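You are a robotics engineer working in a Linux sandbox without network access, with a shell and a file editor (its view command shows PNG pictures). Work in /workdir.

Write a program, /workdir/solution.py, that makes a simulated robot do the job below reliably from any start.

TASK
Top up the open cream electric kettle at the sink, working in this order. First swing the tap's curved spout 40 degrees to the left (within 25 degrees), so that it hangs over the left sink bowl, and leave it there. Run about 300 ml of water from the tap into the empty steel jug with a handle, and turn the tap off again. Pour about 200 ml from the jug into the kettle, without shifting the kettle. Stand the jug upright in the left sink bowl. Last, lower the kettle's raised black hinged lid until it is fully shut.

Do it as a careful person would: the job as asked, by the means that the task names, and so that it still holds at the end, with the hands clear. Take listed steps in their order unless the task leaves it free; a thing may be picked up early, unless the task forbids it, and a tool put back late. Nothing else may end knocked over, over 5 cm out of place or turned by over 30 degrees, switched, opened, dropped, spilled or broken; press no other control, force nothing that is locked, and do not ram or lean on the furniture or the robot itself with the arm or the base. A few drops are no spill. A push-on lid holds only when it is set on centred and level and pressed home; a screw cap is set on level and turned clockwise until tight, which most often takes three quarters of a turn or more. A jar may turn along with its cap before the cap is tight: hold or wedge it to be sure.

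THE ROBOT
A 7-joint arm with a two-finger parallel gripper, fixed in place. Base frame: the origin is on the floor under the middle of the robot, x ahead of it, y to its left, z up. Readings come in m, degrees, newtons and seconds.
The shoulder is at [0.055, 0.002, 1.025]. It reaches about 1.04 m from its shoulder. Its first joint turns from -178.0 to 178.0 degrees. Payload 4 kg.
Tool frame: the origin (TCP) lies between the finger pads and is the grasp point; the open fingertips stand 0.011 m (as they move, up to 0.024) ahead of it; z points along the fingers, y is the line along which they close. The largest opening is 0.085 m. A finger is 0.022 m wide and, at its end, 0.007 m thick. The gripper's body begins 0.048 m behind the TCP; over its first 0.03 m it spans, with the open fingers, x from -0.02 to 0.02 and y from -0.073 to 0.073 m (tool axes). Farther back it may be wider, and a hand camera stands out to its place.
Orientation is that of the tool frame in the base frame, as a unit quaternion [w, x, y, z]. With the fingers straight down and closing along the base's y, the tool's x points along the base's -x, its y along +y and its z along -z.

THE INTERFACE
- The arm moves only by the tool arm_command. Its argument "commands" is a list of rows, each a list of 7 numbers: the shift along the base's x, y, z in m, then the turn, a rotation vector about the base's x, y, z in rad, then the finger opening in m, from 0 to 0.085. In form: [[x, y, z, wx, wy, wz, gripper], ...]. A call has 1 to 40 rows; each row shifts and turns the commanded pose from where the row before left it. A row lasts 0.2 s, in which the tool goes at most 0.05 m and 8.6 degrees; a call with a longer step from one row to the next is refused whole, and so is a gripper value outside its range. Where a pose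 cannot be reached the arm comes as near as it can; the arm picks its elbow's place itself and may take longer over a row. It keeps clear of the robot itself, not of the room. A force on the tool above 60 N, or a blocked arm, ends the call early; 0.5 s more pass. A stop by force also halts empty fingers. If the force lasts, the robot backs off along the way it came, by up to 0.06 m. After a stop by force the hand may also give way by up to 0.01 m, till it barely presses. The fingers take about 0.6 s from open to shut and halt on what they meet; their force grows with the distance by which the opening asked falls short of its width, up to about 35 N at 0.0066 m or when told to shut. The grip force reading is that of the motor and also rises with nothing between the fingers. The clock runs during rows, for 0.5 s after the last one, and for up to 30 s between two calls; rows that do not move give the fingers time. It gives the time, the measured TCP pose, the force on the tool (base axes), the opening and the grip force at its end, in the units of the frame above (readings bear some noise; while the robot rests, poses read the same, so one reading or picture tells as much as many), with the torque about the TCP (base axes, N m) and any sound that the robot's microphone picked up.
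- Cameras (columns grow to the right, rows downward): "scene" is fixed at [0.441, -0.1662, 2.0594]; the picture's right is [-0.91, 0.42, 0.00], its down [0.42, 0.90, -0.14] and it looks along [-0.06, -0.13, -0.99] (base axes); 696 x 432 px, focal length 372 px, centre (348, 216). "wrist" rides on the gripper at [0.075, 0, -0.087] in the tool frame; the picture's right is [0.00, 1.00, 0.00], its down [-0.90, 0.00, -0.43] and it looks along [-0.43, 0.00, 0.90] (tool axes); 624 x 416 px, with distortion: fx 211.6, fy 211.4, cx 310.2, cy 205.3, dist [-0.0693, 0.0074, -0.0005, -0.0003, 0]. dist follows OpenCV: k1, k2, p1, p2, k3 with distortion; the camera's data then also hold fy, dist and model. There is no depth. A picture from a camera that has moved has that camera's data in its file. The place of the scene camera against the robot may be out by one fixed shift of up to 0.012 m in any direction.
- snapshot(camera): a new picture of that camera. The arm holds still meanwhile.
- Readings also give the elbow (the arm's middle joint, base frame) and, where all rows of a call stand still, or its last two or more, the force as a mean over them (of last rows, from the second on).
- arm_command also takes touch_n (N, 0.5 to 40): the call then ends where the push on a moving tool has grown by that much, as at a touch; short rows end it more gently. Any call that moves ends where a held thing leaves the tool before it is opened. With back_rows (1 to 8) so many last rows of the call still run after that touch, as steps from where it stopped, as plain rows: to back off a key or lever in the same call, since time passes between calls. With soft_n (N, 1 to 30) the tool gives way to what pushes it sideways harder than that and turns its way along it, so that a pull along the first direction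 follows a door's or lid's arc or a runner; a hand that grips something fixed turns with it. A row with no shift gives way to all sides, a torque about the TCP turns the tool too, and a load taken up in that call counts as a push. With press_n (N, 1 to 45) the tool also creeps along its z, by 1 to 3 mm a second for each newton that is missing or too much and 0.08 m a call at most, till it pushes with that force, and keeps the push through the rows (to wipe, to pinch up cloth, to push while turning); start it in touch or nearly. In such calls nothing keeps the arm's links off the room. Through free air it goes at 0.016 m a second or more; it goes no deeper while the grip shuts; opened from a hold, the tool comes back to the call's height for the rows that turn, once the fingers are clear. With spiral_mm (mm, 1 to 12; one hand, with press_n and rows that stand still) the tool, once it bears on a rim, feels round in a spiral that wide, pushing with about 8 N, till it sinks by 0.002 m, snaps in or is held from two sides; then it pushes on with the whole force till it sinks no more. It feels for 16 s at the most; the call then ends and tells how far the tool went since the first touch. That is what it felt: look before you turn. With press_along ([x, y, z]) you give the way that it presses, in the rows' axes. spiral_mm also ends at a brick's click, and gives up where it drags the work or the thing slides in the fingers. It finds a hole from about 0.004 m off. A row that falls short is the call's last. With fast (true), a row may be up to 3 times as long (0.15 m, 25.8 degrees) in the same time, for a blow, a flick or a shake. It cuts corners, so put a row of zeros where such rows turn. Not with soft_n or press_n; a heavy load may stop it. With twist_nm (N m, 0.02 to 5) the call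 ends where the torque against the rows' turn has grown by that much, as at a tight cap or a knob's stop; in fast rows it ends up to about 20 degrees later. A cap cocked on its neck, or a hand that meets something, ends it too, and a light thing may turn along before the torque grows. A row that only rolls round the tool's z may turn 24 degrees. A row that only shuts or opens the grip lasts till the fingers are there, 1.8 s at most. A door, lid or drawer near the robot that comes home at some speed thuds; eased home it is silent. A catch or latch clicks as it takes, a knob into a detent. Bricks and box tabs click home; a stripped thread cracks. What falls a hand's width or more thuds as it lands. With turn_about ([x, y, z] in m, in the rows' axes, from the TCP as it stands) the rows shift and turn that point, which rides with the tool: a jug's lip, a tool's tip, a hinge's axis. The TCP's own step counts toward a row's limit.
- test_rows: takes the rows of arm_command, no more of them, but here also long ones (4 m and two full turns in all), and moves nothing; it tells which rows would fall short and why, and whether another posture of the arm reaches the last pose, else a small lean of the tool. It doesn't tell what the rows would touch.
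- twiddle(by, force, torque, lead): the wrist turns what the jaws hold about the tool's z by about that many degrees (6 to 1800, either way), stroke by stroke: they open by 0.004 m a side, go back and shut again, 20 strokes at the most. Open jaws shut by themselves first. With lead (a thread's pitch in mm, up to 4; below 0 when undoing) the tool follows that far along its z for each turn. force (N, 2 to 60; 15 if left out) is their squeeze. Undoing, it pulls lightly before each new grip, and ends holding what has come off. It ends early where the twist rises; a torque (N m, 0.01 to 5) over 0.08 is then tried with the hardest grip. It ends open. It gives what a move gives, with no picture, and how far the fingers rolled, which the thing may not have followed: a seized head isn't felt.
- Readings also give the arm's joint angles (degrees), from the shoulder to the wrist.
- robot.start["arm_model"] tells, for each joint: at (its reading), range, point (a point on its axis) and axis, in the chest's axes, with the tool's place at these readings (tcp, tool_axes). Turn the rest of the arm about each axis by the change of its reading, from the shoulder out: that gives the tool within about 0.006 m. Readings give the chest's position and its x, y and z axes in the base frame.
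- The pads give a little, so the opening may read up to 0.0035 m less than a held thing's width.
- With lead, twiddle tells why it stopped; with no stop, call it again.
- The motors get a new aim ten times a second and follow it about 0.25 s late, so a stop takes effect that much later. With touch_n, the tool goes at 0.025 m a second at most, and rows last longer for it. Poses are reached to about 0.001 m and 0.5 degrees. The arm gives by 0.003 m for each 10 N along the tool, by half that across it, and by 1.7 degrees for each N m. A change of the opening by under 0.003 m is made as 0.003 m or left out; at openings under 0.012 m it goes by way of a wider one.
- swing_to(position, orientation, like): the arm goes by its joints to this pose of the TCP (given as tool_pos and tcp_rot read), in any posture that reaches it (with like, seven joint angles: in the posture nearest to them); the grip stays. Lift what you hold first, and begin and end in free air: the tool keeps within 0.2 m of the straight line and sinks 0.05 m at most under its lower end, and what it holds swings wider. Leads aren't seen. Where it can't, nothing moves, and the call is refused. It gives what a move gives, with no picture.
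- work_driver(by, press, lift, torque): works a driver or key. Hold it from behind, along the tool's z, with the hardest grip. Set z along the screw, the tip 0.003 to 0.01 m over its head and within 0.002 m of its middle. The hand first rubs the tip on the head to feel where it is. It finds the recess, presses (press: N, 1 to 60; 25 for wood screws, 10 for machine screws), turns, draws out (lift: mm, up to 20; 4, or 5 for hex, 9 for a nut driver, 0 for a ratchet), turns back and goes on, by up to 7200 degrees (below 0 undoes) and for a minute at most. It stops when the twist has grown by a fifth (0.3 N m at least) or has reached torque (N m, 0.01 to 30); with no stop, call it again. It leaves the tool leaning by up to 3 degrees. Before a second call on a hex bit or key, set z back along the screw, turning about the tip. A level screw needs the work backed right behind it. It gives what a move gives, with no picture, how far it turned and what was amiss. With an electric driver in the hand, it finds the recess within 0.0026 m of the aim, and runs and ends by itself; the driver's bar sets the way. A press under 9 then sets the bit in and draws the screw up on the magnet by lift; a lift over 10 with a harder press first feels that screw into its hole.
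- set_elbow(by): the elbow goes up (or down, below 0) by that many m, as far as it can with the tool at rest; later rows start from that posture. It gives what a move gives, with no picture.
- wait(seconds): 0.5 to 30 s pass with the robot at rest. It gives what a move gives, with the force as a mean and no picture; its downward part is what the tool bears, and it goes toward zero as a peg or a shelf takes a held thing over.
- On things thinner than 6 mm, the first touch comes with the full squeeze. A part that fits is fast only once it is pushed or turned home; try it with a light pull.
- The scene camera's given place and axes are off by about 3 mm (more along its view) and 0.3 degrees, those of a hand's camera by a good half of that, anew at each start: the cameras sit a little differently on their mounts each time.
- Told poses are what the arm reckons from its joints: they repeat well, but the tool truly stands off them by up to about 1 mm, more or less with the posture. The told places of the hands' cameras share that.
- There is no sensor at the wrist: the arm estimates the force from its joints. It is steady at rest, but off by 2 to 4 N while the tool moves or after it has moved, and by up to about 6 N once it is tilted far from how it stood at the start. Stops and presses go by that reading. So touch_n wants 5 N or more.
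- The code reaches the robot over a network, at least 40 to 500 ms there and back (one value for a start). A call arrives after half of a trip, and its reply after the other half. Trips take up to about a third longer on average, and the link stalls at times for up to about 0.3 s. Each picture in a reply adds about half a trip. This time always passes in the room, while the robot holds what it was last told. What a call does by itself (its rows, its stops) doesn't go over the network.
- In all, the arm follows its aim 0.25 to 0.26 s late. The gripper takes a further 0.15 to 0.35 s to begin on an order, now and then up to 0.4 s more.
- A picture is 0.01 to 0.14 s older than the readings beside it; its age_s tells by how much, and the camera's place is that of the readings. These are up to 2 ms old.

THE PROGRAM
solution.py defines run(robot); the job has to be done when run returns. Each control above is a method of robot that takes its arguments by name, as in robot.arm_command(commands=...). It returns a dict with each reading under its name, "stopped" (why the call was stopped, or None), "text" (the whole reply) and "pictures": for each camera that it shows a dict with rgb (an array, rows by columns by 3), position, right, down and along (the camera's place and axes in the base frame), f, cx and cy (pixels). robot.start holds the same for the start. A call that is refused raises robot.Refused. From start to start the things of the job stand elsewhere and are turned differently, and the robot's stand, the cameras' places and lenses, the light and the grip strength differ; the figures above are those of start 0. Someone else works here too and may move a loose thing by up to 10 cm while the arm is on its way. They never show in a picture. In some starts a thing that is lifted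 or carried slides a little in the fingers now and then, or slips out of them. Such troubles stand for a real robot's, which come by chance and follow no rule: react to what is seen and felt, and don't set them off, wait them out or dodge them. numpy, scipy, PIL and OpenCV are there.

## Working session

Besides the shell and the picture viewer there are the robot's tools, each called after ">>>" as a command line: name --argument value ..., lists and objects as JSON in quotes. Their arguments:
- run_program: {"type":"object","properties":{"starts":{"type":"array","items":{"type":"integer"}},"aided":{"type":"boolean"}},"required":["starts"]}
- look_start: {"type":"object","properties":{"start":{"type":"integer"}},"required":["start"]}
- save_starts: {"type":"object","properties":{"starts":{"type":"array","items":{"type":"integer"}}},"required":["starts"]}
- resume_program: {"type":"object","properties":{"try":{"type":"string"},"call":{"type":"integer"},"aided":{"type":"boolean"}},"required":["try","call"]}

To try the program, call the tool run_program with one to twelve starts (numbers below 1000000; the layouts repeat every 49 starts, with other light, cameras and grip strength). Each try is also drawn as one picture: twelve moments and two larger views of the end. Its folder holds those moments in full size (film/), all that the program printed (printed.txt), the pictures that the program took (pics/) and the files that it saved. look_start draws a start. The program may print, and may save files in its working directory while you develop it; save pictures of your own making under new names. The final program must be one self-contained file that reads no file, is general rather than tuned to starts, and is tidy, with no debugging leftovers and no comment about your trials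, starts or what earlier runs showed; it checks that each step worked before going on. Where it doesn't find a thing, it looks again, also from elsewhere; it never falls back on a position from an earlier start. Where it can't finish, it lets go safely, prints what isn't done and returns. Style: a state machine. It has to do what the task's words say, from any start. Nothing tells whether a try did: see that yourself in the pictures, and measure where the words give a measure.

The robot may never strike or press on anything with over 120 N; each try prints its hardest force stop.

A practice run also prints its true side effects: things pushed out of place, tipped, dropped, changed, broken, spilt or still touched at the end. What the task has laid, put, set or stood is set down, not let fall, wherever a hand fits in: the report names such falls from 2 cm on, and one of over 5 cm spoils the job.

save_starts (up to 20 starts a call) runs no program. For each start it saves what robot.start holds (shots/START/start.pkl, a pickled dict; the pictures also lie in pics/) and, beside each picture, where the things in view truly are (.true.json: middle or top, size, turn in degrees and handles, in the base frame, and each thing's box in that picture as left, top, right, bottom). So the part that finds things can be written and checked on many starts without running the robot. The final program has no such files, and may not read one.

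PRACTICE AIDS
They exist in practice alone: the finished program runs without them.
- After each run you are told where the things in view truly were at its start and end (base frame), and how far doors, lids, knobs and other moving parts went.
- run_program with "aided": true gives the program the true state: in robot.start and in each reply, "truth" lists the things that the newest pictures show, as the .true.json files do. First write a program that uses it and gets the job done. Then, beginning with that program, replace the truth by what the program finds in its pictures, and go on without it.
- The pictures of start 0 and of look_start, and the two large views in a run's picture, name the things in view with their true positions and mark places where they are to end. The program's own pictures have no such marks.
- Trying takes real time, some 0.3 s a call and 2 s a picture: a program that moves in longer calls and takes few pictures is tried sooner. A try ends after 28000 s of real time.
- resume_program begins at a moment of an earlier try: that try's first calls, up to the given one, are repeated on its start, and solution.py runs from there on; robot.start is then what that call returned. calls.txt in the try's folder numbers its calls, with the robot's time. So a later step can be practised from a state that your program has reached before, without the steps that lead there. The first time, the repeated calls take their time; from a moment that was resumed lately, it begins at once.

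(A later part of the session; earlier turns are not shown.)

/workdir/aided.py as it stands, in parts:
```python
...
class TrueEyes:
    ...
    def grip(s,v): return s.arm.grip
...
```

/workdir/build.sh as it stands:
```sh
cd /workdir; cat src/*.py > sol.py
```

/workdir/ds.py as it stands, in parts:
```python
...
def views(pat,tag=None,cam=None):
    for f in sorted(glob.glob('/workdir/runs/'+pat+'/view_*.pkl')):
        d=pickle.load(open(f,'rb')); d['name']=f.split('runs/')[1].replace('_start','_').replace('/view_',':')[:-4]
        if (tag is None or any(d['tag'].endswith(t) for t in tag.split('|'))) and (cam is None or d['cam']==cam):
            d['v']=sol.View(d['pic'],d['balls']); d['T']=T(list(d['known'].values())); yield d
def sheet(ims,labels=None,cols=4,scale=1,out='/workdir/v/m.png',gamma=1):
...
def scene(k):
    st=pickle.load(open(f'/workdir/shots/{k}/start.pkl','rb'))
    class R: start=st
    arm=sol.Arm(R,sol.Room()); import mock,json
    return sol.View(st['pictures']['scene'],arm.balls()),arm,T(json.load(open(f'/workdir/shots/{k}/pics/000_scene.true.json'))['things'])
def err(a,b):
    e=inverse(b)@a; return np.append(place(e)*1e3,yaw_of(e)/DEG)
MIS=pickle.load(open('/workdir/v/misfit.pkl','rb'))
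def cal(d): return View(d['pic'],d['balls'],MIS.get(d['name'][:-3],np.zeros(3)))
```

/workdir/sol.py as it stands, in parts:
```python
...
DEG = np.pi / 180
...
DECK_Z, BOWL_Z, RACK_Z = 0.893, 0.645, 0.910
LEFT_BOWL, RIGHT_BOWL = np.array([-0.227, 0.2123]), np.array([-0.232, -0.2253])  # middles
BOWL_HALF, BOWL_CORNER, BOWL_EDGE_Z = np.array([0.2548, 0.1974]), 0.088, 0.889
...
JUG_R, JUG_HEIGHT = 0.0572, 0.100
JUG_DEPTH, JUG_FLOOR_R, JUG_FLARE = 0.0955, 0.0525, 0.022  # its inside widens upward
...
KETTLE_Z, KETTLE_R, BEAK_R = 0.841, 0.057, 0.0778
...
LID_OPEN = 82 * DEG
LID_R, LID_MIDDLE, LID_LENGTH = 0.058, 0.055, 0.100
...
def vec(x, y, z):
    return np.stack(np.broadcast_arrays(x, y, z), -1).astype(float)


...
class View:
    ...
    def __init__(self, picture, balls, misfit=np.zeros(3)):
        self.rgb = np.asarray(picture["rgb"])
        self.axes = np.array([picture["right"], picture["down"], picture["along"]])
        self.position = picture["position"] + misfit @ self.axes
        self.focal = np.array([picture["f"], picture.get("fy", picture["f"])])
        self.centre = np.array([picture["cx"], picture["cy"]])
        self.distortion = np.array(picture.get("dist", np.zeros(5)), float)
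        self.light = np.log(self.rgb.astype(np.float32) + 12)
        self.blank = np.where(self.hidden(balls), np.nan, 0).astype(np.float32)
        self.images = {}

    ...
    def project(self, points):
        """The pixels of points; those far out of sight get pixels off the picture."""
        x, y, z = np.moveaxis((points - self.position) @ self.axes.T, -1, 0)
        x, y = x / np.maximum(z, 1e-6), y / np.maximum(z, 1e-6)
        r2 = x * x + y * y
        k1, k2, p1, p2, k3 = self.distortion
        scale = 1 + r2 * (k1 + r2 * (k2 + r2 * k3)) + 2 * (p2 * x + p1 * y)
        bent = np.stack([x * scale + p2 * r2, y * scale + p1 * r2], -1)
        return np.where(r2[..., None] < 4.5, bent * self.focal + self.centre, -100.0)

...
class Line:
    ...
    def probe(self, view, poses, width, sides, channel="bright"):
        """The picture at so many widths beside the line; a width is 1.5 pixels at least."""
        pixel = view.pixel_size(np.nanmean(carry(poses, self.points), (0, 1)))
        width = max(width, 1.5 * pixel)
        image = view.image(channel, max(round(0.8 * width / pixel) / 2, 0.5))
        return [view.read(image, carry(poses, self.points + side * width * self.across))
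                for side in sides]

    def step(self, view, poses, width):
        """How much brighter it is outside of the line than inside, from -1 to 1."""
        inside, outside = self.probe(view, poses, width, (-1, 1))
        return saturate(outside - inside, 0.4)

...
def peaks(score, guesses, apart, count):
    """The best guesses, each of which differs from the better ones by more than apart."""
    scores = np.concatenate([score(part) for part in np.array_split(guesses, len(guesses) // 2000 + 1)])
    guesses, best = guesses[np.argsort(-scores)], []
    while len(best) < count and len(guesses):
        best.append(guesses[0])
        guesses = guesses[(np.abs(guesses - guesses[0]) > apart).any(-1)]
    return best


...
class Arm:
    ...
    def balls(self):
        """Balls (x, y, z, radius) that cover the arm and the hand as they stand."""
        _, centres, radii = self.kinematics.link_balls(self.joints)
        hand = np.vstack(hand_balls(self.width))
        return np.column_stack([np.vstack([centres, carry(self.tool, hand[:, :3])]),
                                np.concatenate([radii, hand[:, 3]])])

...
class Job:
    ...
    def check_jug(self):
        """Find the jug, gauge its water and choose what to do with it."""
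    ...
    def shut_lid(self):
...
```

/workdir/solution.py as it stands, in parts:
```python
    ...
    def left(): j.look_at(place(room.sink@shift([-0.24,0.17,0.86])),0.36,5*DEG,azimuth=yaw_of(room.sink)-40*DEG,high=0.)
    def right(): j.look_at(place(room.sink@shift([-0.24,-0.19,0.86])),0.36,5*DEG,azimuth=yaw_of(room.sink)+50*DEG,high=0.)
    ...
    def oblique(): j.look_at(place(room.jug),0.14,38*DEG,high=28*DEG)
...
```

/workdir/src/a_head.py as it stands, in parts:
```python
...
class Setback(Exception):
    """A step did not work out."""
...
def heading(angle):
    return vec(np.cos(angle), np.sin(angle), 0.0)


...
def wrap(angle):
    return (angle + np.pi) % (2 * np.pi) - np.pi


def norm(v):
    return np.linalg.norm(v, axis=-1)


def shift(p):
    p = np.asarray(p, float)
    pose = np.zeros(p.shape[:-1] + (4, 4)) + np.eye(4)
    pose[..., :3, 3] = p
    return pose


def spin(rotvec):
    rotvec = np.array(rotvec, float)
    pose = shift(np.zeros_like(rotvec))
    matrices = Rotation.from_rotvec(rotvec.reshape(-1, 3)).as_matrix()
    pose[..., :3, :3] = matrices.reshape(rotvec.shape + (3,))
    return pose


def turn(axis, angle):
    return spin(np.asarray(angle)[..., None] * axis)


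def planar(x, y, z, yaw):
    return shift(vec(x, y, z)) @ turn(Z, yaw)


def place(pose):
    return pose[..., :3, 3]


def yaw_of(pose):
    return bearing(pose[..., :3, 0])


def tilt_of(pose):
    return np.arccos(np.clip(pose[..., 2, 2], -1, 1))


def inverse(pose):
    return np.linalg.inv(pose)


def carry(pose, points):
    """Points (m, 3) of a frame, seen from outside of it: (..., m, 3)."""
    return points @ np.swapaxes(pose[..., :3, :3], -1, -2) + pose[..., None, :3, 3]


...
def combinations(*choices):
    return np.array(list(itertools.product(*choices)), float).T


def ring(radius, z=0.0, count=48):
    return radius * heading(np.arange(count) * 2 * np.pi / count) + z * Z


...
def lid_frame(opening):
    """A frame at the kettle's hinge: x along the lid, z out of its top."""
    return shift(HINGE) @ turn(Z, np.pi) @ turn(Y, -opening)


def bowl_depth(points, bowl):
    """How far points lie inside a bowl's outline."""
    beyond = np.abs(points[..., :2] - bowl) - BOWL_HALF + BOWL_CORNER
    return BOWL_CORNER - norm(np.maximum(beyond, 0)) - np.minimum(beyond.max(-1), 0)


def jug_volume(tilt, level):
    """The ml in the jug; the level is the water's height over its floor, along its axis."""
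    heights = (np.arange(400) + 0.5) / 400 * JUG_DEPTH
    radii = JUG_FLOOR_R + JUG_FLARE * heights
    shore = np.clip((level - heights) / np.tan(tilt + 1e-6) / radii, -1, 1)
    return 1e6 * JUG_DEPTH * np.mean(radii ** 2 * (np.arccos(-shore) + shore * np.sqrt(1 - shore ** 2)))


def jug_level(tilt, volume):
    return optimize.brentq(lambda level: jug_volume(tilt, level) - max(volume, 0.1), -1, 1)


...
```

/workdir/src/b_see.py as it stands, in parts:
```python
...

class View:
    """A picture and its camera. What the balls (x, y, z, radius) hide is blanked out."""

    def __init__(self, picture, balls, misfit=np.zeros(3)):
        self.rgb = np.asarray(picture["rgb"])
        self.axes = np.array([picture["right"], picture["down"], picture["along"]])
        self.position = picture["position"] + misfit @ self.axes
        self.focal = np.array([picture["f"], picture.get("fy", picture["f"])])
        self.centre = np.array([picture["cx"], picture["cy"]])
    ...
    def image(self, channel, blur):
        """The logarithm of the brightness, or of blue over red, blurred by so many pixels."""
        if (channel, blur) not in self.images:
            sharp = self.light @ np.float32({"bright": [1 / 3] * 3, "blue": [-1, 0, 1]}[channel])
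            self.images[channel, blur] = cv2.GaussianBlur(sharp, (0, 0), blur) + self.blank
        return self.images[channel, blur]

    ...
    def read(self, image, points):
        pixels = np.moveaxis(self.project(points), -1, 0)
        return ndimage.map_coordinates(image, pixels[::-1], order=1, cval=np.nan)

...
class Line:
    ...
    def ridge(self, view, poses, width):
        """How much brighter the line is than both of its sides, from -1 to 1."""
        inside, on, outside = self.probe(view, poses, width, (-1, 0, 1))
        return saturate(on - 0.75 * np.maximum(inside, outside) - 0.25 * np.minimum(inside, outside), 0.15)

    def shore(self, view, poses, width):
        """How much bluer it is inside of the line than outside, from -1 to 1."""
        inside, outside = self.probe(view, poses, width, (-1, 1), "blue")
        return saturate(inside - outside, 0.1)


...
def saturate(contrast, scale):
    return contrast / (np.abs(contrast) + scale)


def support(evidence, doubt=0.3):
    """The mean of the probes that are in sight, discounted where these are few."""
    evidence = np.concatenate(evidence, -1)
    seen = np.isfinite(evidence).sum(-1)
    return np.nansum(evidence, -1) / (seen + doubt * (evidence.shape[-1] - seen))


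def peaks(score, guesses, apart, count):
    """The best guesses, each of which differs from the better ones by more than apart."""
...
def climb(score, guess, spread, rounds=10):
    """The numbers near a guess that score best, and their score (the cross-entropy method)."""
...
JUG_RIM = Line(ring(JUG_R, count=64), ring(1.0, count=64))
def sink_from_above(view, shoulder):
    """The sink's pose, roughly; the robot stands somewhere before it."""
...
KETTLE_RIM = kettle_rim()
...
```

View /workdir/v/m.png

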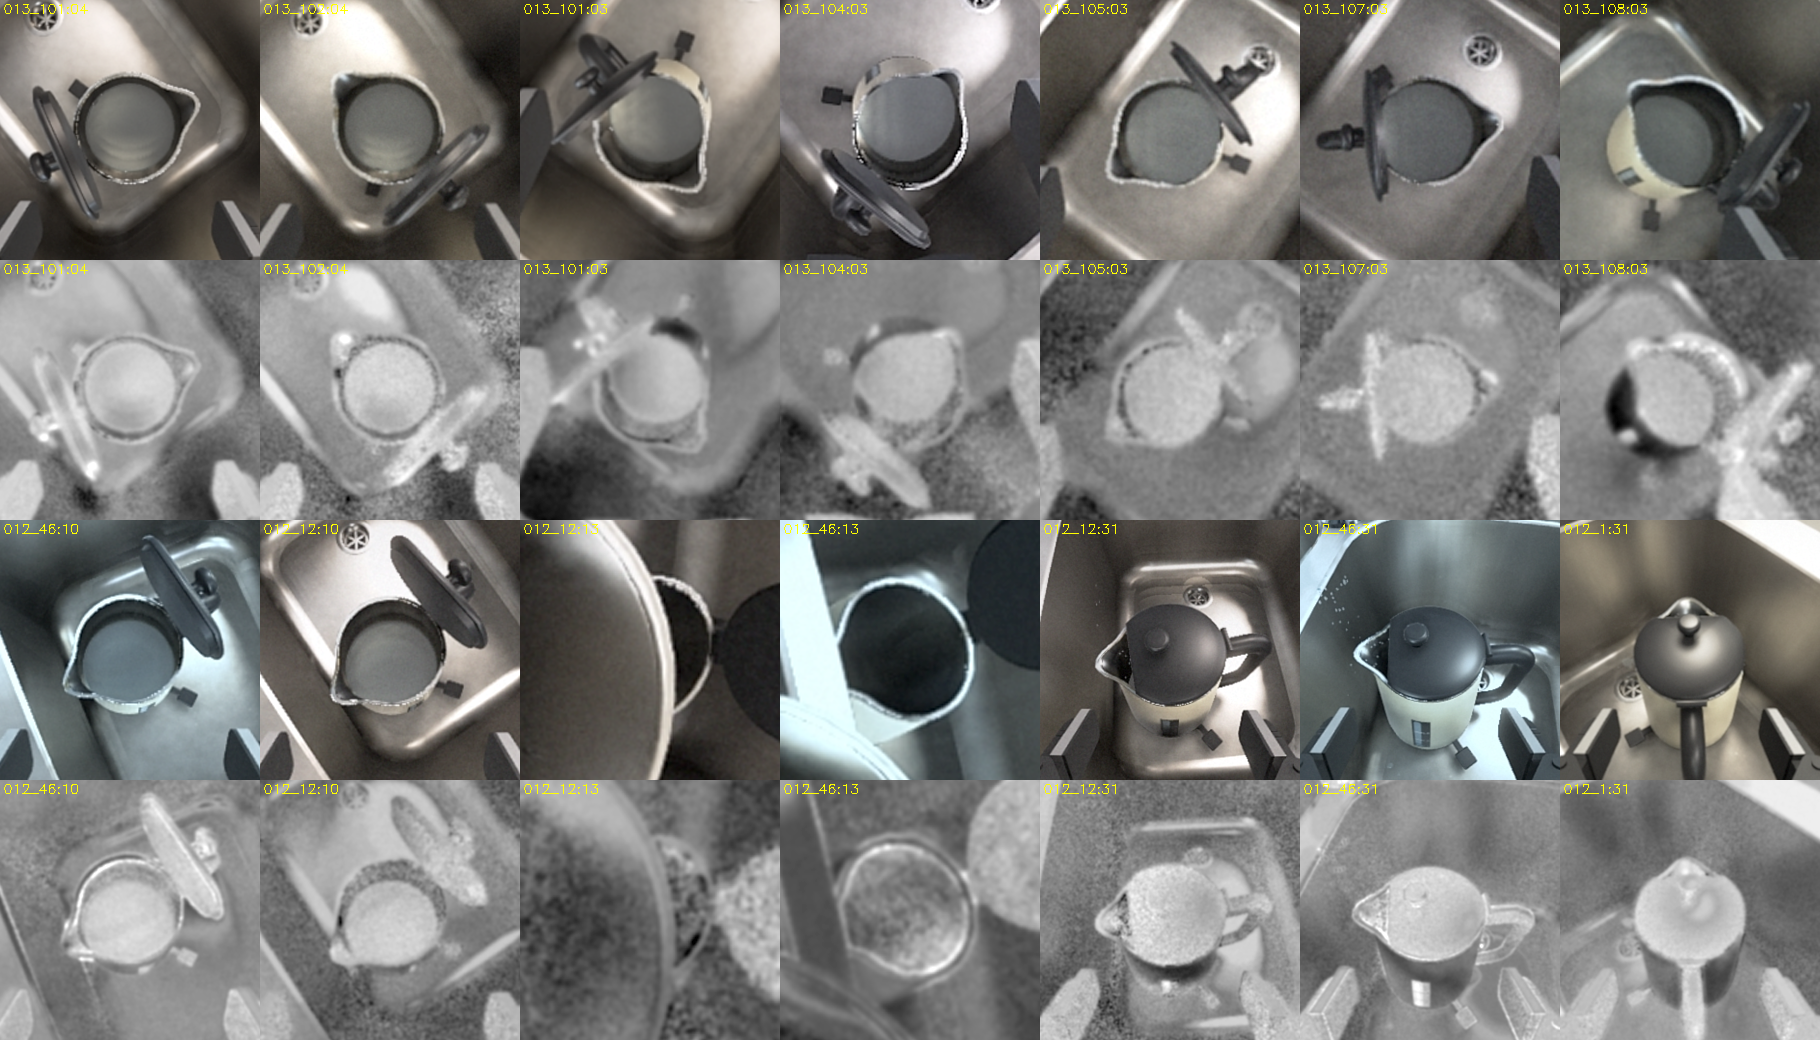

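```bash
cd /workdir && export OMP_NUM_THREADS=1 && python3 - <<'E'
s=open('src/b_see.py').read()
s=s.replace('''{"bright": [1 / 3] * 3, "blue": [-1, 0, 1]}[channel]''','''CHANNELS[channel]''')
s=s.replace('''class View:''','''CHANNELS = {"bright": [1 / 3] * 3, "blue": [-1, 0, 1], "black": [-1.05, -0.05, 0.95]}


class View:''')
open('src/b_see.py','w').write(s)
E
sh build.sh; cat > t2.py <<'E'
from ds import *
np.set_printoptions(precision=1)
import time
LIDP=np.vstack([ring(r,0.002,c) for r,c in ((0.02,6),(0.04,14))])+[LID_MIDDLE,0,0]
def lid_score(v,K,op=LID_OPEN):
    im=v.image('black',1.0); usual=np.nanmedian(v.read(im,carry(K[:1],ring(0.15))))
    return saturate(v.read(im,carry(K@lid_frame(op),LIDP))-usual,0.1)
def kfit(V,S):
    def pose(n): return S@planar(n[...,0],n[...,1],KETTLE_Z,n[...,2])
    def mouth(n): return support([JUG_RIM.ridge(v,pose(n),.004) for v in V])+0.5*support([JUG_RIM.shore(v,pose(n),.012) for v in V])
    def score(n): return support([KETTLE_RIM.ridge(v,pose(n),.003) for v in V])+0.4*support([lid_score(v,pose(n)) for v in V])
    G=combinations(np.arange(-.43,-.04,.004),np.arange(-.38,-.07,.004),[0]).T
    P=peaks(mouth,G,0.012,6)
    G=np.concatenate([p+combinations([-.003,0,.003],[-.003,0,.003],np.arange(0,360,8)*DEG).T for p in P])
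    F=sorted([climb(score,g,[.002,.002,4*DEG]) for g in peaks(score,G,[.012,.012,30*DEG],4)],key=lambda f:-f[1])
    far=[f[1] for f in F if norm(f[0][:2]-F[0][0][:2])>.01 or abs(wrap(f[0][2]-F[0][0][2]))>15*DEG]
    K=pose(F[0][0])
    return K,F[0][1],max(far+[0]),support([lid_score(v,K[None]) for v in V])[0],support([KETTLE_RIM.ridge(v,K[None],.003) for v in V])[0]
for d in list(views('013*','kettle.look_at'))+list(views('013*','right.look_at'))+list(views('012*','find_kettle.look_at|shut_lid.look_at')):
    t=time.time(); K,*s=kfit([cal(d)],d['T']['sink']); print(d['name'],err(K,d['T']['kettle']),'%.2f next %.2f lid %.2f rim %.2f %.1fs'%(*s,time.time()-t))
bad=0
for k in range(49):
    v,arm,Tr=scene(k); S,*_=sink_from_above(v,arm.kinematics.shoulder); K,*s=kfit([v],S); e=err(inverse(S)@K,inverse(Tr['sink'])@Tr['kettle'])
    if norm(e[:2])>7 or abs(e[3])>12: print(k,e,np.round(s,2)*100); bad+=1
print(bad)
E
python3 t2.py
```

```text
013_100:04 [-1.  -0.9  0.  -0.9] 0.80 next 0.31 lid 0.55 rim 0.58 0.5s
013_101:04 [ 0.8 -1.7  0.   0.6] 0.60 next 0.17 lid 0.18 rim 0.53 0.5s
013_102:04 [-3.9 -0.2  0.  -1. ] 0.52 next 0.31 lid 0.37 rim 0.37 0.6s
013_103:04 [-1.   2.   0.  -1.1] 0.76 next 0.20 lid 0.55 rim 0.54 0.6s
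013_104:04 [ 0.3  1.5  0.  -0.1] 0.73 next 0.21 lid 0.42 rim 0.57 0.6s
013_105:04 [-2.2  1.1  0.   1.3] 0.86 next 0.22 lid 0.59 rim 0.62 0.5s
013_106:04 [-0.5 -0.9  0.   1.4] 0.66 next 0.21 lid 0.30 rim 0.54 0.6s
013_107:04 [-0.9 -0.1  0.   0.3] 0.75 next 0.20 lid 0.52 rim 0.54 0.6s
013_108:04 [ 38.4  20.    0.  -15. ] 0.24 next 0.19 lid 0.47 rim 0.05 0.6s
013_109:04 [0.  1.5 0.  0. ] 0.84 next 0.41 lid 0.41 rim 0.67 0.5s
013_83:04 [-0.4 -0.6  0.   1. ] 0.87 next 0.38 lid 0.52 rim 0.66 0.5s
013_85:04 [ 1.3  0.8  0.  -0.1] 0.86 next 0.39 lid 0.49 rim 0.67 0.5s
013_100:03 [-0.6 -1.   0.   0.1] 0.60 next 0.31 lid 0.58 rim 0.36 0.5s
013_101:03 [-0.1 -0.6  0.  -0.8] 0.59 next 0.36 lid 0.62 rim 0.34 0.6s
013_102:03 [-4.   0.1  0.  -1.1] 0.65 next 0.35 lid 0.56 rim 0.42 0.6s
013_103:03 [-3.2  1.5  0.  -2.4] 0.59 next 0.28 lid 0.59 rim 0.35 0.6s
013_104:03 [-0.9  0.3  0.   0.5] 0.60 next 0.40 lid 0.59 rim 0.36 0.6s
013_105:03 [-2.7 -1.4  0.  -0.7] 0.64 next 0.27 lid 0.58 rim 0.41 0.6s
013_106:03 [0.3 0.3 0.  1.7] 0.49 next 0.23 lid 0.62 rim 0.24 0.6s
013_107:03 [-0.7 -1.2  0.   1.2] 0.51 next 0.29 lid 0.62 rim 0.26 0.6s
013_108:03 [-1.3 -2.1  0.   1. ] 0.51 next 0.28 lid 0.61 rim 0.27 0.6s
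013_109:03 [-2.7  1.4  0.   1.1] 0.71 next 0.46 lid 0.63 rim 0.46 0.6s
013_83:03 [-2.7 -0.8  0.  -0.6] 0.78 next 0.39 lid 0.65 rim 0.52 0.6s
013_85:03 [ 1.7  1.4  0.  -1.1] 0.70 next 0.28 lid 0.69 rim 0.42 0.6s
012_1:10 [-1.  -0.9  0.   0.1] 0.85 next 0.29 lid 0.62 rim 0.60 0.6s
012_1:24 [-1.2 -0.3  0.   0.4] 0.85 next 0.31 lid 0.63 rim 0.60 0.6s
012_1:31 [ 154.1 -141.5    0.   169.4] 0.16 next 0.15 lid 0.40 rim -0.00 0.6s
012_12:10 [-0.4 -0.2  0.  -0.7] 0.62 next 0.31 lid 0.58 rim 0.39 0.6s
012_12:24 [-0.1 -0.2  0.  -1.5] 0.55 next 0.26 lid 0.59 rim 0.32 0.6s
012_12:31 [-1.2 -4.9  0.  -4.4] 0.29 next 0.26 lid -0.11 rim 0.33 0.6s
012_46:10 [-1.2  1.6  0.  -0.9] 0.61 next 0.34 lid 0.63 rim 0.35 0.6s
012_46:24 [-1.3  1.9  0.  -1. ] 0.57 next 0.22 lid 0.64 rim 0.31 0.6s
012_46:31 [-2.  -3.7  0.  -5.7] 0.36 next 0.32 lid 0.07 rim 0.33 0.6s
3 [  97.8  -88.7    0.  -118.2] [20. 17. -7. 22.]
4 [ 7.8  1.9  0.  -5.8] [41. 36. 46. 23.]
7 [   6.1    1.4    0.  -161. ] [33. 32. 42. 16.]
12 [ 50.2 105.5   0.  -45.9] [ 4.  3. -9.  8.]
14 [  9.4 -19.3   0.   96.4] [30. 28. 46. 11.]
26 [ -1.4  23.9   0.  -96.8] [37. 29. 52. 17.]
30 [ -2.7  -3.1   0.  -48.5] [54. 42. 52. 33.]
39 [  -7.4 -219.7    0.  -118.2] [33. 33. 56. 10.]
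43 [  0.8   1.5   0.  -26.1] [50. 49. 63. 25.]
45 [ -5.   -1.7   0.  -13.3] [46. 38. 62. 21.]
10
```

```bash
cd /workdir && export OMP_NUM_THREADS=1 && cat > t3.py <<'E'
from ds import *
np.set_printoptions(precision=2)
L=list(views('013*','kettle.look_at'))+list(views('013*','right.look_at'))+list(views('012*','find_kettle.look_at'))
G=combinations(np.arange(-.43,-.04,.004),np.arange(-.38,-.07,.004),[0]).T
R=[]
for d in L:
    v=cal(d); S=d['T']['sink']; P=S@planar(G[:,0],G[:,1],KETTLE_Z,0.); dist=norm(place(P)-place(d['T']['kettle']))
    F=[support([JUG_RIM.ridge(v,P,.004)]),support([JUG_RIM.shore(v,P,.012)]),support([JUG_RIM.step(v,P,.004)])]
    i,o=JUG_RIM.probe(v,P,.004,(-1,0)); F.append(support([saturate(o-i,.3)]))
    R.append((np.array(F),dist))
for w in ([1,0,0,0],[1,.5,0,0],[1,.25,0,0],[1,.5,.5,0],[0,0,0,1],[0,.5,0,1],[0,.25,0,1],[1,.25,0,1],[1,.5,0,1],[1,.5,0,2]):
    m=[(w@F)[dist<.006].max()/(w@F)[dist>.012].max() for F,dist in R]; print(w,np.sort(m)[:6],np.median(m))
E
python3 t3.py
```

```text
[1, 0, 0, 0] [-2.48 -0.82 -0.35  0.03  0.15  0.21] 2.48959255975538
[1, 0.5, 0, 0] [0.3  0.43 0.82 0.85 0.97 1.04] 1.7619617293747423
[1, 0.25, 0, 0] [0.02 0.05 0.38 0.61 0.94 1.11] 2.1127460322757425
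[1, 0.5, 0.5, 0] [1.03 1.29 1.34 1.5  1.51 1.54] 2.7170014496297505
[0, 0, 0, 1] [1.2  1.44 1.49 1.5  1.52 1.61] 2.155946447977239
[0, 0.5, 0, 1] [1.26 1.3  1.35 1.46 1.5  1.74] 2.0937506665363035
[0, 0.25, 0, 1] [1.23 1.38 1.42 1.56 1.61 1.67] 2.2639533678162893
[1, 0.25, 0, 1] [0.98 1.29 1.48 1.82 2.   2.03] 2.9337830981059714
[1, 0.5, 0, 1] [1.08 1.23 1.35 1.66 1.81 1.85] 2.8347728757095725
[1, 0.5, 0, 2] [1.44 1.45 1.49 1.59 1.71 1.76] 2.78912521586758
```

```bash
cd /workdir && export OMP_NUM_THREADS=1 && cat > src/b_see.py <<'E'
# ---------------------------------------------------------------- pictures

CHANNELS = {"bright": [1 / 3] * 3, "blue": [-1, 0, 1], "black": [-1.05, -0.05, 0.95]}


class View:
    """A picture and its camera, which sits off its told place by misfit, in its own axes."""

    def __init__(self, picture, misfit=np.zeros(3)):
        self.light = np.log(np.float32(picture["rgb"]) + 12)
        self.axes = np.array([picture["right"], picture["down"], picture["along"]])
        self.position = picture["position"] + misfit @ self.axes
        self.focal = np.array([picture["f"], picture.get("fy", picture["f"])])
        self.centre = np.array([picture["cx"], picture["cy"]])
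        self.distortion = np.array(picture.get("dist", np.zeros(5)), float)
        self.images = {}

    def blank_out(self, balls):
        """Forget what the balls (x, y, z, radius) hide."""
        pixels = np.stack(np.indices(self.light.shape[:2])[::-1], -1)
        flat = cv2.undistortPoints(((pixels - self.centre) / self.focal).reshape(-1, 1, 2),
                                   np.eye(3), self.distortion)
        rays = vec(*flat[:, 0].T, 1.0).reshape(self.light.shape) @ self.axes
        rays /= norm(rays)[..., None]
        for toward, radius in zip(balls[:, :3] - self.position, balls[:, 3]):
            if norm(toward) > radius + 0.012:
                self.light[rays @ toward > np.sqrt(toward @ toward - radius ** 2)] = np.nan
        self.images.clear()
        return self

    def project(self, points):
        """The pixels of points; those far out of sight get pixels off the picture."""
        x, y, z = np.moveaxis((points - self.position) @ self.axes.T, -1, 0)
        x, y = x / np.maximum(z, 1e-6), y / np.maximum(z, 1e-6)
        r2 = x * x + y * y
        k1, k2, p1, p2, k3 = self.distortion
        scale = 1 + r2 * (k1 + r2 * (k2 + r2 * k3)) + 2 * (p2 * x + p1 * y)
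        bent = np.stack([x * scale + p2 * r2, y * scale + p1 * r2], -1)
        return np.where(r2[..., None] < 4.5, bent * self.focal + self.centre, -100.0)

    def read(self, points, channel, blur=1.0):
        """A channel of the log picture, blurred by so many pixels; nan where it is not seen."""
        if (channel, blur) not in self.images:
            size = 2 * int(2 * blur + 0.5) + 1
            sharp = self.light @ np.float32(CHANNELS[channel])
            self.images[channel, blur] = cv2.GaussianBlur(sharp, (size, size), blur)
        pixels = np.moveaxis(self.project(points), -1, 0)[::-1]
        return ndimage.map_coordinates(self.images[channel, blur], pixels, order=1, cval=np.nan)

    def pixel_size(self, point):
        return norm(point - self.position) / self.focal[0]


class Line:
    """A line on a thing: points along it, and the directions out across it.

    Its tests rate each point from -1 to 1, for each of the thing's poses.
    """

    def __init__(self, points, across):
        self.points, self.across = points, across

    def probe(self, view, poses, width, sides, channel="bright"):
        """The picture at so many widths beside the line; a width is 1.5 pixels at least."""
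        pixel = view.pixel_size(carry(poses, np.nan_to_num(self.points)).mean((0, 1)))
        width = max(width, 1.5 * pixel)
        blur = max(round(0.8 * width / pixel) / 2, 0.5)
        return [view.read(carry(poses, self.points + side * width * self.across), channel, blur)
                for side in sides]

    def edge(self, view, poses, width):
        """Is it brighter outside of the line than inside?"""
        inside, outside = self.probe(view, poses, width, (-1, 1))
        return saturate(outside - inside, 0.4)

    def lip(self, view, poses, width):
        """Is the line brighter than its inside?"""
        inside, on = self.probe(view, poses, width, (-1, 0))
        return saturate(on - inside, 0.3)

    def ridge(self, view, poses, width):
        """Is the line brighter than both of its sides?"""
        inside, on, outside = self.probe(view, poses, width, (-1, 0, 1))
        return saturate(on - (inside + outside) / 2 - np.abs(inside - outside) / 4, 0.15)

    def shore(self, view, poses, width):
        """Is it bluer inside of the line than outside? Water is bluer than steel."""
        inside, outside = self.probe(view, poses, width, (-1, 1), "blue")
        return saturate(inside - outside, 0.1)


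def trace(corners, count):
    """The line through the corners; its outside is to the right."""
    corners = np.array(corners)
    marks = np.concatenate([[0], np.cumsum(norm(np.diff(corners, axis=0)))])
    ends = np.transpose([np.interp(np.linspace(0, marks[-1], 2 * count + 1), marks, column)
                         for column in corners.T])
    across = np.cross(np.diff(ends[::2], axis=0), Z)
    return Line(ends[1::2], across / norm(across)[:, None])


def saturate(contrast, scale):
    return contrast / (np.abs(contrast) + scale)


def support(*ratings, doubt=0.3):
    """The mean of the ratings that are in sight, discounted where these are few."""
    ratings = np.concatenate(ratings, -1)
    seen = np.isfinite(ratings).sum(-1)
    return np.nansum(ratings, -1) / (seen + doubt * (ratings.shape[-1] - seen))


def peaks(score, guesses, apart, count):
    """The best guesses, each of which differs from the better ones by more than apart."""
    parts = np.array_split(guesses, len(guesses) // 2000 + 1)
    guesses, best = guesses[np.argsort(-np.concatenate([score(part) for part in parts]))], []
    while len(best) < count and len(guesses):
        best.append(guesses[0])
        guesses = guesses[(np.abs(guesses - guesses[0]) > apart).any(-1)]
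    return best


def climb(score, guesses, spread, rounds=10):
    """The numbers near one of the guesses that score best, and their score.

    Each round samples around the best tenth of the last one (the cross-entropy method).
    """
    random, tops = np.random.default_rng(0), []
    for guess in guesses:
        covariance = np.diag(np.square(spread))
        for _ in range(rounds):
            steps = random.multivariate_normal(0 * guess, covariance, 60 * len(guess))
            steps = steps[np.argsort(-score(guess + steps))[:len(steps) // 10]]
            guess, covariance = guess + steps.mean(0), steps.T @ steps / len(steps)
        tops.append(guess)
    scores = score(np.array(tops))
    return tops[np.argmax(scores)], scores.max()


# ---------------------------------------------------------------- finding things

def bowl_edge(bowl):
    around = heading((np.arange(65) + 0.5) * np.pi / 32)
    corners = bowl + (BOWL_HALF - BOWL_CORNER) * np.sign(around[:, :2])
    return trace(vec(*corners.T, BOWL_EDGE_Z) + BOWL_CORNER * around, 56)


def kettle_rim():
    angles = np.arange(55, 306)
    radii = np.interp(np.abs(angles - 180), [0, 5, 10, 15, 20, 25, 30, 45],
                      [0.0778, 0.0764, 0.072, 0.067, 0.0628, 0.0593, 0.058, KETTLE_R])
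    return trace(radii[:, None] * heading(angles * DEG), 60)


BOWL_EDGES = [bowl_edge(LEFT_BOWL), bowl_edge(RIGHT_BOWL)]
JUG_RIM = Line(ring(JUG_R), ring(1.0))
JUG_WIRES = [trace([[0.061, y, -0.008], [0.073, y, -0.010]], 5) for y in (-0.0078, 0.0078)]
KETTLE_MOUTH, KETTLE_RIM = Line(ring(KETTLE_R), ring(1.0)), kettle_rim()
LID_POINTS = np.vstack([ring(0.02, 0.002, 6), ring(0.04, 0.002, 14)]) + LID_MIDDLE * X


def sink_from_afar(views, shoulder):
    """The sink's pose, roughly, or None. The robot stands somewhere before it."""
    def pose(numbers):
        x, y, yaw = np.transpose(numbers)
        return planar(*shoulder[:2], 0.0, yaw) @ shift(vec(x, y, 0.0))

    def score(width):
        return lambda numbers: support(*(bowl.edge(view, pose(numbers), width)
                                         for view in views for bowl in BOWL_EDGES))
    guesses = combinations(np.arange(0.6, 1.01, 0.03), np.arange(-0.45, 0.2, 0.03),
                           np.arange(-100, 61, 2.5) * DEG).T
    guesses = peaks(score(0.02), guesses, [0.06, 0.15, 10 * DEG], 4)
    numbers, best = climb(score(0.006), guesses, [0.015, 0.015, 1.2 * DEG])
    return pose(numbers) if best > 0.35 else None


def sink_from_near(views, sink):
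    """The sink's pose and the misfit of the hand's camera, from views turned differently."""
    def pose(numbers):
        x, y, yaw = np.transpose(numbers[..., :3])
        return sink @ planar(x + LEFT_BOWL[0], y, 0.0, yaw) @ shift(-LEFT_BOWL[0] * X)

    def score(width):
        def rate(numbers):
            misfit = numbers[:, 3:]
            seen = support(*(bowl.edge(view, shift(-misfit @ view.axes) @ pose(numbers), width)
                             for view in views for bowl in BOWL_EDGES))
            return seen - 0.002 * norm(misfit / [0.0015, 0.0015, 0.003]) ** 2
        return rate
    numbers, _ = climb(score(0.008), [np.zeros(6)], [0.008, 0.008, 0.01, 0.001, 0.001, 0.002], 6)
    numbers, best = climb(score(0.0035), [numbers], [0.002, 0.002, 0.003, 0.001, 0.001, 0.002])
    if best < 0.4:
        raise Setback("the bowls do not show clearly")
    return pose(numbers), numbers[3:]


def jug_rim(view, sink, near=None, within=0.15):
    """The middle of the standing jug's rim, on the rack or in the left bowl, or None."""
    flat = combinations(np.arange(-0.5, 0.0, 0.004), np.arange(0.0, 0.95, 0.004)).T
    on_rack = flat[(flat[:, 0] < -0.05) & (flat[:, 1] > 0.35)]
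    in_bowl = flat[bowl_depth(flat, LEFT_BOWL) > JUG_R]
    spots = carry(sink, np.vstack([vec(*on_rack.T, RACK_Z), vec(*in_bowl.T, BOWL_Z)]) + JUG_HEIGHT * Z)
    if near is not None:
        spots = spots[norm(spots - near) < within]
    if not len(spots):
        return None

    def rough(places):
        return (support(JUG_RIM.lip(view, shift(places), 0.004))
                + 0.5 * support(JUG_RIM.ridge(view, shift(places), 0.004)))

    def fine(places):
        return support(JUG_RIM.ridge(view, shift(places), 0.002))
    rim, best = climb(fine, peaks(rough, spots, 0.006, 5), [0.0015, 0.0015, 0.001])
    debug('jug', best)
    return rim if best > 0.35 else None


def handle_yaw(view, rim, expected=None):
    """Which way the standing jug's handle points; the expected way unless another shows."""
    yaws = np.arange(0, 360, 1.5) * DEG
    scores = support(*(wire.ridge(view, shift(rim) @ turn(Z, yaws), 0.005) for wire in JUG_WIRES),
                     doubt=1.0)
    debug('handle', scores.max(), scores[np.abs(wrap(yaws - yaws[np.argmax(scores)])) > 25 * DEG].max())
    if expected is not None:
        scores = scores + 0.15 * (np.abs(wrap(yaws - expected)) < 10 * DEG)
    return yaws[np.argmax(scores)] if scores.max() > 0.35 else expected


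def water_score(view, jugs, levels, width):
    """How well the water's edge shows at these levels, as far as the mouth lets it be seen."""
    up, around = jugs[:, None, 2, :3], ring(1.0)
    slope = up * [1, 1, 0] / up[..., 2:]
    steepness = np.maximum(norm(slope), 1e-6)[..., None]
    rise = (slope * around).sum(-1, keepdims=True)
    depth = levels[:, None, None] - rise * JUG_FLOOR_R
    up_the_wall = (Z + JUG_FLARE * around) / (1 + JUG_FLARE * rise)
    points = (JUG_FLOOR_R * around - JUG_DEPTH * Z
              + depth * np.where(depth > 0, up_the_wall, slope / steepness ** 2))
    across = np.where(depth > 0, around, slope / steepness)
    across = across - (across * up).sum(-1, keepdims=True) * up
    eye = carry(inverse(jugs), view.position[None])
    mouth = points + (eye - points) * points[..., 2:] / (points - eye)[..., 2:]
    seen = (norm(mouth) < JUG_R - 0.006) & (points[..., 2] < 0)
    line = Line(np.where(seen[..., None], points, np.nan), across / (norm(across)[..., None] + 1e-9))
    return support(line.shore(view, jugs, width), doubt=0.5)


def water_in(view, jug):
    """The ml in the jug, or None."""
    tilt = tilt_of(jug)
    levels = np.arange(jug_level(tilt, 0.0), JUG_DEPTH, 0.00025)
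    scores = water_score(view, np.broadcast_to(jug, (len(levels), 4, 4)), levels, 0.0015)
    debug('water', scores.max())
    return jug_volume(tilt, levels[np.argmax(scores)]) if scores.max() > 0.2 else None


def held_jug(view, tool, grip, volume):
    """The jug's pose in the hand, or None. It may have slid and turned since it was gripped so."""
    def pose(numbers):
        return tool @ shift(numbers[..., :3]) @ spin(numbers[..., 3:5] @ grip[:3, :2].T) @ grip

    def score(width):
        def rate(numbers):
            jugs = pose(numbers)
            change = np.log1p((numbers[:, :5] / ([0.002] * 3 + [2 * DEG] * 2)) ** 2).sum(-1)
            return (support(JUG_RIM.ridge(view, jugs, width), doubt=0.6) - 0.003 * change
                    + water_score(view, jugs, level + numbers[:, 5], width))
        return rate
    level = jug_level(tilt_of(tool @ grip), volume)
    x, z, pitch = combinations(np.arange(-0.018, 0.019, 0.003), np.arange(-0.009, 0.025, 0.003),
                               np.arange(-30, 31, 3) * DEG)
    guesses = np.column_stack([x, 0 * x, z, np.outer(pitch, grip[1, :2]), 0 * x])
    guesses = [np.zeros(6)] + peaks(score(0.004), guesses, [0.006] * 3 + [8 * DEG] * 3, 2)
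    numbers, _ = climb(score(0.004), guesses, [0.002, 0.002, 0.002, 2 * DEG, 2 * DEG, 0.006], 6)
    numbers, _ = climb(score(0.002), [numbers], [0.001, 0.001, 0.001, DEG, DEG, 0.002], 12)
    clear = support(JUG_RIM.ridge(view, pose(numbers)[None], 0.002), doubt=0.6)[0]
    debug('held', clear, numbers[:3] * 1e3, numbers[3:5] / DEG)
    return inverse(tool) @ pose(numbers) if clear > 0.25 else None


def kettle_score(view, kettles):
    """How well the kettle's rim and its raised lid show."""
    around = view.read(carry(kettles.mean(0), ring(0.15)), "black")
    usual = np.median(around[np.isfinite(around)]) if np.isfinite(around).any() else np.nan
    lid = view.read(carry(kettles @ lid_frame(LID_OPEN), LID_POINTS), "black") - usual
    return support(KETTLE_RIM.ridge(view, kettles, 0.003)) + 0.4 * support(saturate(lid, 0.1))


def open_kettle(view, sink):
    """The pose of the open kettle in the right bowl, or None."""
    def pose(numbers):
        x, y, yaw = np.transpose(numbers)
        return sink @ planar(x, y, KETTLE_Z, yaw)

    def mouth(numbers):
        return (support(KETTLE_MOUTH.lip(view, pose(numbers), 0.004))
                + 0.3 * support(KETTLE_MOUTH.shore(view, pose(numbers), 0.012)))

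    def whole(numbers):
        return kettle_score(view, pose(numbers))
    spots = combinations(np.arange(-0.45, 0.0, 0.004), np.arange(-0.4, -0.05, 0.004), [0.0]).T
    turns = combinations([-0.003, 0, 0.003], [-0.003, 0, 0.003], np.arange(0, 360, 8) * DEG).T
    guesses = np.vstack([spot + turns for spot in peaks(mouth, spots, 0.008, 8)])
    guesses = peaks(whole, guesses, [0.012, 0.012, 30 * DEG], 4)
    numbers, best = climb(whole, guesses, [0.002, 0.002, 4 * DEG])
    debug('kettle', best)
    return pose(numbers) if best > 0.42 else None


def debug(*values):
    pass


E
sh build.sh; python3 - <<'E'
s=open('/workdir/ds.py').read()
s=s.replace("sol.View(d['pic'],d['balls']);","View(d['pic']).blank_out(d['balls']); d['v'].rgb=d['pic']['rgb'];")
s=s.replace("return sol.View(st['pictures']['scene'],arm.balls()),arm","v=View(st['pictures']['scene']).blank_out(arm.balls()); v.rgb=st['pictures']['scene']['rgb']; return v,arm")
s=s.replace("def cal(d): return View(d['pic'],d['balls'],MIS.get(d['name'][:-3],np.zeros(3)))","def cal(d):\n    v=View(d['pic'],d.get('misfit',MIS.get(d['name'][:-3],np.zeros(3)))).blank_out(d['balls']); v.rgb=d['pic']['rgb']; return v\nDBG=[]\nsol.debug=lambda *a: DBG.append(a)\ndef dbg():\n    s=' '.join(str(np.round(x,2)) if not isinstance(x,str) else x for a in DBG for x in a); DBG.clear(); return s")
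open('/workdir/ds.py','w').write(s)
E
cat > t1.py <<'E'
from ds import *
import time
np.set_printoptions(precision=1)
E=[];S=[]
for k in range(60):
    v,arm,Tr=scene(k); s=sink_from_afar([v],arm.kinematics.shoulder); r=jug_rim(v,s); S.append(DBG[-1][1]); DBG.clear()
    e=None if r is None else (place(inverse(s)@shift(r))-place(inverse(Tr['sink'])@Tr['jug']))*1e3
    if e is None or norm(e)>9: print(k,e,S[-1])
print('scene jug scores',np.sort(S)[:8]*100)
for d in list(views('013*','rack.look_at'))+list(views('012*','pick_up|check_jug.look_at'))+list(views('014*','oblique.look_at'))[:3]:
    v=cal(d); J=d['T']['jug']; t=time.time(); r=jug_rim(v,d['T']['sink'],place(J)); y=handle_yaw(v,r); 
    print(d['name'],(r-place(J))*1e3,None if y is None else round(wrap(y-yaw_of(J))/DEG),round(water_in(v,shift(r)) or -1),dbg(),'%.1fs'%(time.time()-t))
# false rings
S=[]
for d in list(views('013*','rack.look_at|left.look_at')):
    v=cal(d); J=d['T']['jug']; v.blank_out(np.array([[*place(J),0.08]])); jug_rim(v,d['T']['sink']); S.append(DBG[-1][1]); DBG.clear()
print('false',np.sort(S)[-8:]*100)
E
python3 t1.py
```

```text
5 [ 0.4  7.  -9.7] 0.8165760040283203
6 [ 0.7  4.3 -9.8] 0.815161387125651
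8 [  2.8   6.2 -12.5] 0.7596610387166342
9 [  0.3   1.2 -12.1] 0.7813385327657064
10 [ 3.9  6.4 -5.4] 0.8089714050292969
13 [ 3.2  9.3 -8.6] 0.7852910359700521
19 [ -2.3   8.7 -12.6] 0.8263425827026367
20 [ 1.9  8.6 -7.2] 0.8031632900238037
24 [-5.5  0.1 -7.4] 0.8871492544809977
26 [ 2.7  6.5 -6.5] 0.8086118698120117
29 [  2.2   4.1 -10.2] 0.8016253312428793
31 [ 7.  -2.3 -9.5] 0.8372185230255127
42 [ 1.2  5.2 -7.8] 0.7719383239746094
46 [ -1.8   5.2 -13.9] 0.753050168355306
47 [  6.1  -0.3 -10.9] 0.8024733861287435
52 [-3.2  3.3 -8. ] 0.7819689909617106
56 [  8.2  -1.2 -12.9] 0.7992672920227051
scene jug scores [75.3 76.  77.2 78.1 78.2 78.5 79.8 79.8]
013_100:01 [-1.2  0.5  0.1] 0 0 jug 0.71 handle 0.84 0.26 water 0.33 0.2s
013_101:01 [-0.4  0.4  0.1] 1 0 jug 0.75 handle 0.74 0.26 water 0.36 0.2s
013_102:01 [ 1.1  1.5 -0.1] 1 0 jug 0.7 handle 0.84 0.27 water 0.33 0.2s
013_103:01 [-1.7  0.7  0.4] 1 0 jug 0.71 handle 0.87 0.22 water 0.27 0.2s
013_104:01 [ 0.1 -1.1  1. ] -1 0 jug 0.81 handle 0.87 0.22 water 0.29 0.2s
013_105:01 [-1.2  0.1 -0.7] 0 0 jug 0.74 handle 0.87 0.25 water 0.28 0.2s
013_106:01 [0.8 1.1 0.9] -1 4 jug 0.65 handle 0.85 0.27 water 0.31 0.2s
013_107:01 [-1.1  1.3 -0.9] -1 0 jug 0.77 handle 0.87 0.24 water 0.23 0.2s
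013_108:01 [-0.9 -0.7 -0.3] -1 6 jug 0.74 handle 0.81 0.27 water 0.36 0.2s
013_109:01 [-1.6 -0.7 -0.9] 0 0 jug 0.79 handle 0.81 0.29 water 0.28 0.2s
013_83:01 [-1.1 -2.2  0.4] -1 0 jug 0.74 handle 0.84 0.25 water 0.35 0.2s
013_85:01 [-1.4  0.1 -0.1] 0 0 jug 0.71 handle 0.83 0.24 water 0.32 0.2s
012_1:03 [-0.9 -0.8 -0.3] 0 0 jug 0.72 handle 0.66 0.33 water 0.24 0.2s
012_1:04 [-1.2 -1.   0.6] 0 0 jug 0.67 handle 0.79 0.4 water 0.22 0.2s
012_1:07 [0.6 0.1 0.1] None -1 jug 0.63 handle 0.28 0.06 water 0.19 0.2s
012_1:08 [ 0.3 -0.1  0.3] None 198 jug 0.64 handle 0.32 0.06 water 0.42 0.2s
012_1:09 [ 1.  -0.6  0.9] None 340 jug 0.63 handle 0.28 0.07 water 0.42 0.2s
012_1:11 [-0.3 -0.1  0. ] 22 345 jug 0.52 handle 0.56 0.16 water 0.34 0.2s
012_1:23 [ 0.2 -0.7  0.2] None 68 jug 0.54 handle 0.33 0.05 water 0.42 0.2s
012_12:03 [ 0.2  0.9 -0.3] -1 6 jug 0.75 handle 0.86 0.35 water 0.28 0.2s
012_12:04 [-0.5  1.1  0.5] 77 4 jug 0.7 handle 0.38 0.29 water 0.27 0.2s
012_12:07 [ 0.4  0.2 -0.2] -15 0 jug 0.66 handle 0.55 0.21 water 0.26 0.2s
012_12:08 [0.6 0.3 0.1] -15 188 jug 0.67 handle 0.5 0.25 water 0.45 0.2s
012_12:09 [ 0.9  0.3 -0. ] -15 323 jug 0.66 handle 0.55 0.14 water 0.46 0.2s
012_12:11 [-0.2  0.9 -0. ] 170 319 jug 0.58 handle 0.44 0.31 water 0.37 0.2s
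012_12:23 [0.9 0.1 0.4] None 89 jug 0.6 handle 0.3 0.28 water 0.42 0.2s
012_46:03 [ 1.1  1.7 -0.5] -2 56 jug 0.7 handle 0.83 0.38 water 0.25 0.2s
012_46:04 [0.9 1.3 0.1] 1 -1 jug 0.67 handle 0.72 0.43 water 0.18 0.2s
012_46:07 [1.9 0.5 0.1] -1 52 jug 0.64 handle 0.37 0.28 water 0.29 0.2s
012_46:08 [ 2.   0.2 -0.1] None 200 jug 0.65 handle 0.35 0.21 water 0.43 0.2s
012_46:09 [2.  0.3 0.1] None 334 jug 0.66 handle 0.27 0.23 water 0.45 0.2s
012_46:11 [ 1.3  0.4 -0.7] -5 323 jug 0.6 handle 0.54 0.31 water 0.39 0.2s
012_46:23 [1.8 1.2 1. ] -10 81 jug 0.58 handle 0.46 0.08 water 0.46 0.2s
014_104:07 [ 1.4 -3.4  1.5] 10 0 jug 0.72 handle 0.41 0.12 water 0.29 0.2s
014_104:09 [ 1.2 -3.3  1.4] None 110 jug 0.72 handle 0.29 0.14 water 0.49 0.2s
014_104:11 [ 1.5 -3.6  1.5] None 213 jug 0.72 handle 0.27 0.14 water 0.5 0.2s
false [18.4 19.6 19.9 20.  20.7 21.8 22.7 26.3]
```

```bash
cd /workdir && export OMP_NUM_THREADS=1 && cat > t1.py <<'E'
from ds import *
# side-plane rectification of handle wires
ims=[]
L=[d for d in views('01[24]*','check_jug.look_at|oblique.look_at|pick_up|check_grip')]
out=[]
for d in L:
    v=cal(d)
    if d['grip'] is not None: J=d['tool']@d['grip']
    else:
        J=d['T']['jug'].copy(); J[:3,3]=jug_rim(v,d['T']['sink'],place(J),.02)
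    c=place(inverse(J)@shift(v.position))
    if abs(c[1])<0.04 or c[0]<0.0: continue
    x=np.linspace(.04,.12,240); z=np.linspace(0.01,-.1,330); P=vec(x[None],np.sign(c[1])*.0078,z[:,None])
    im=v.read(carry(J,P.reshape(-1,3)),'bright',.5).reshape(330,240); im=np.nan_to_num(np.exp(im)-12)
    im=np.dstack([im]*3).astype(np.uint8).copy()
    for xx in np.arange(.05,.12,.01):
        for zz in np.arange(0,-.1,-.01): cv2.circle(im,(int((xx-.04)*3000),int((.01-zz)*3000)),1,(255,0,0),-1)
    if im.mean()>40: ims.append(im); out.append(d['name']+' %.2f %.2f %.2f'%tuple(c))
print(out); sheet(ims[:14],[o[:10] for o in out],7,1,gamma=.8)
E
python3 t1.py
```

```text
['012_12:07 0.04 -0.06 0.19', '012_12:08 0.04 -0.06 0.19', '012_12:09 0.04 -0.06 0.19', '012_12:23 0.04 -0.06 0.19', '012_46:03 0.01 -0.07 0.19', '012_46:07 0.02 -0.07 0.19', '012_46:08 0.01 -0.07 0.19', '012_46:09 0.01 -0.07 0.19', '012_46:23 0.01 -0.07 0.19', '014_104:07 0.05 0.05 0.12', '014_104:09 0.05 0.05 0.12', '014_104:11 0.05 0.05 0.12', '014_104:13 0.05 0.05 0.12', '014_104:15 0.05 0.05 0.12', '014_104:17 0.05 0.05 0.12', '014_104:19 0.05 0.05 0.12']
```

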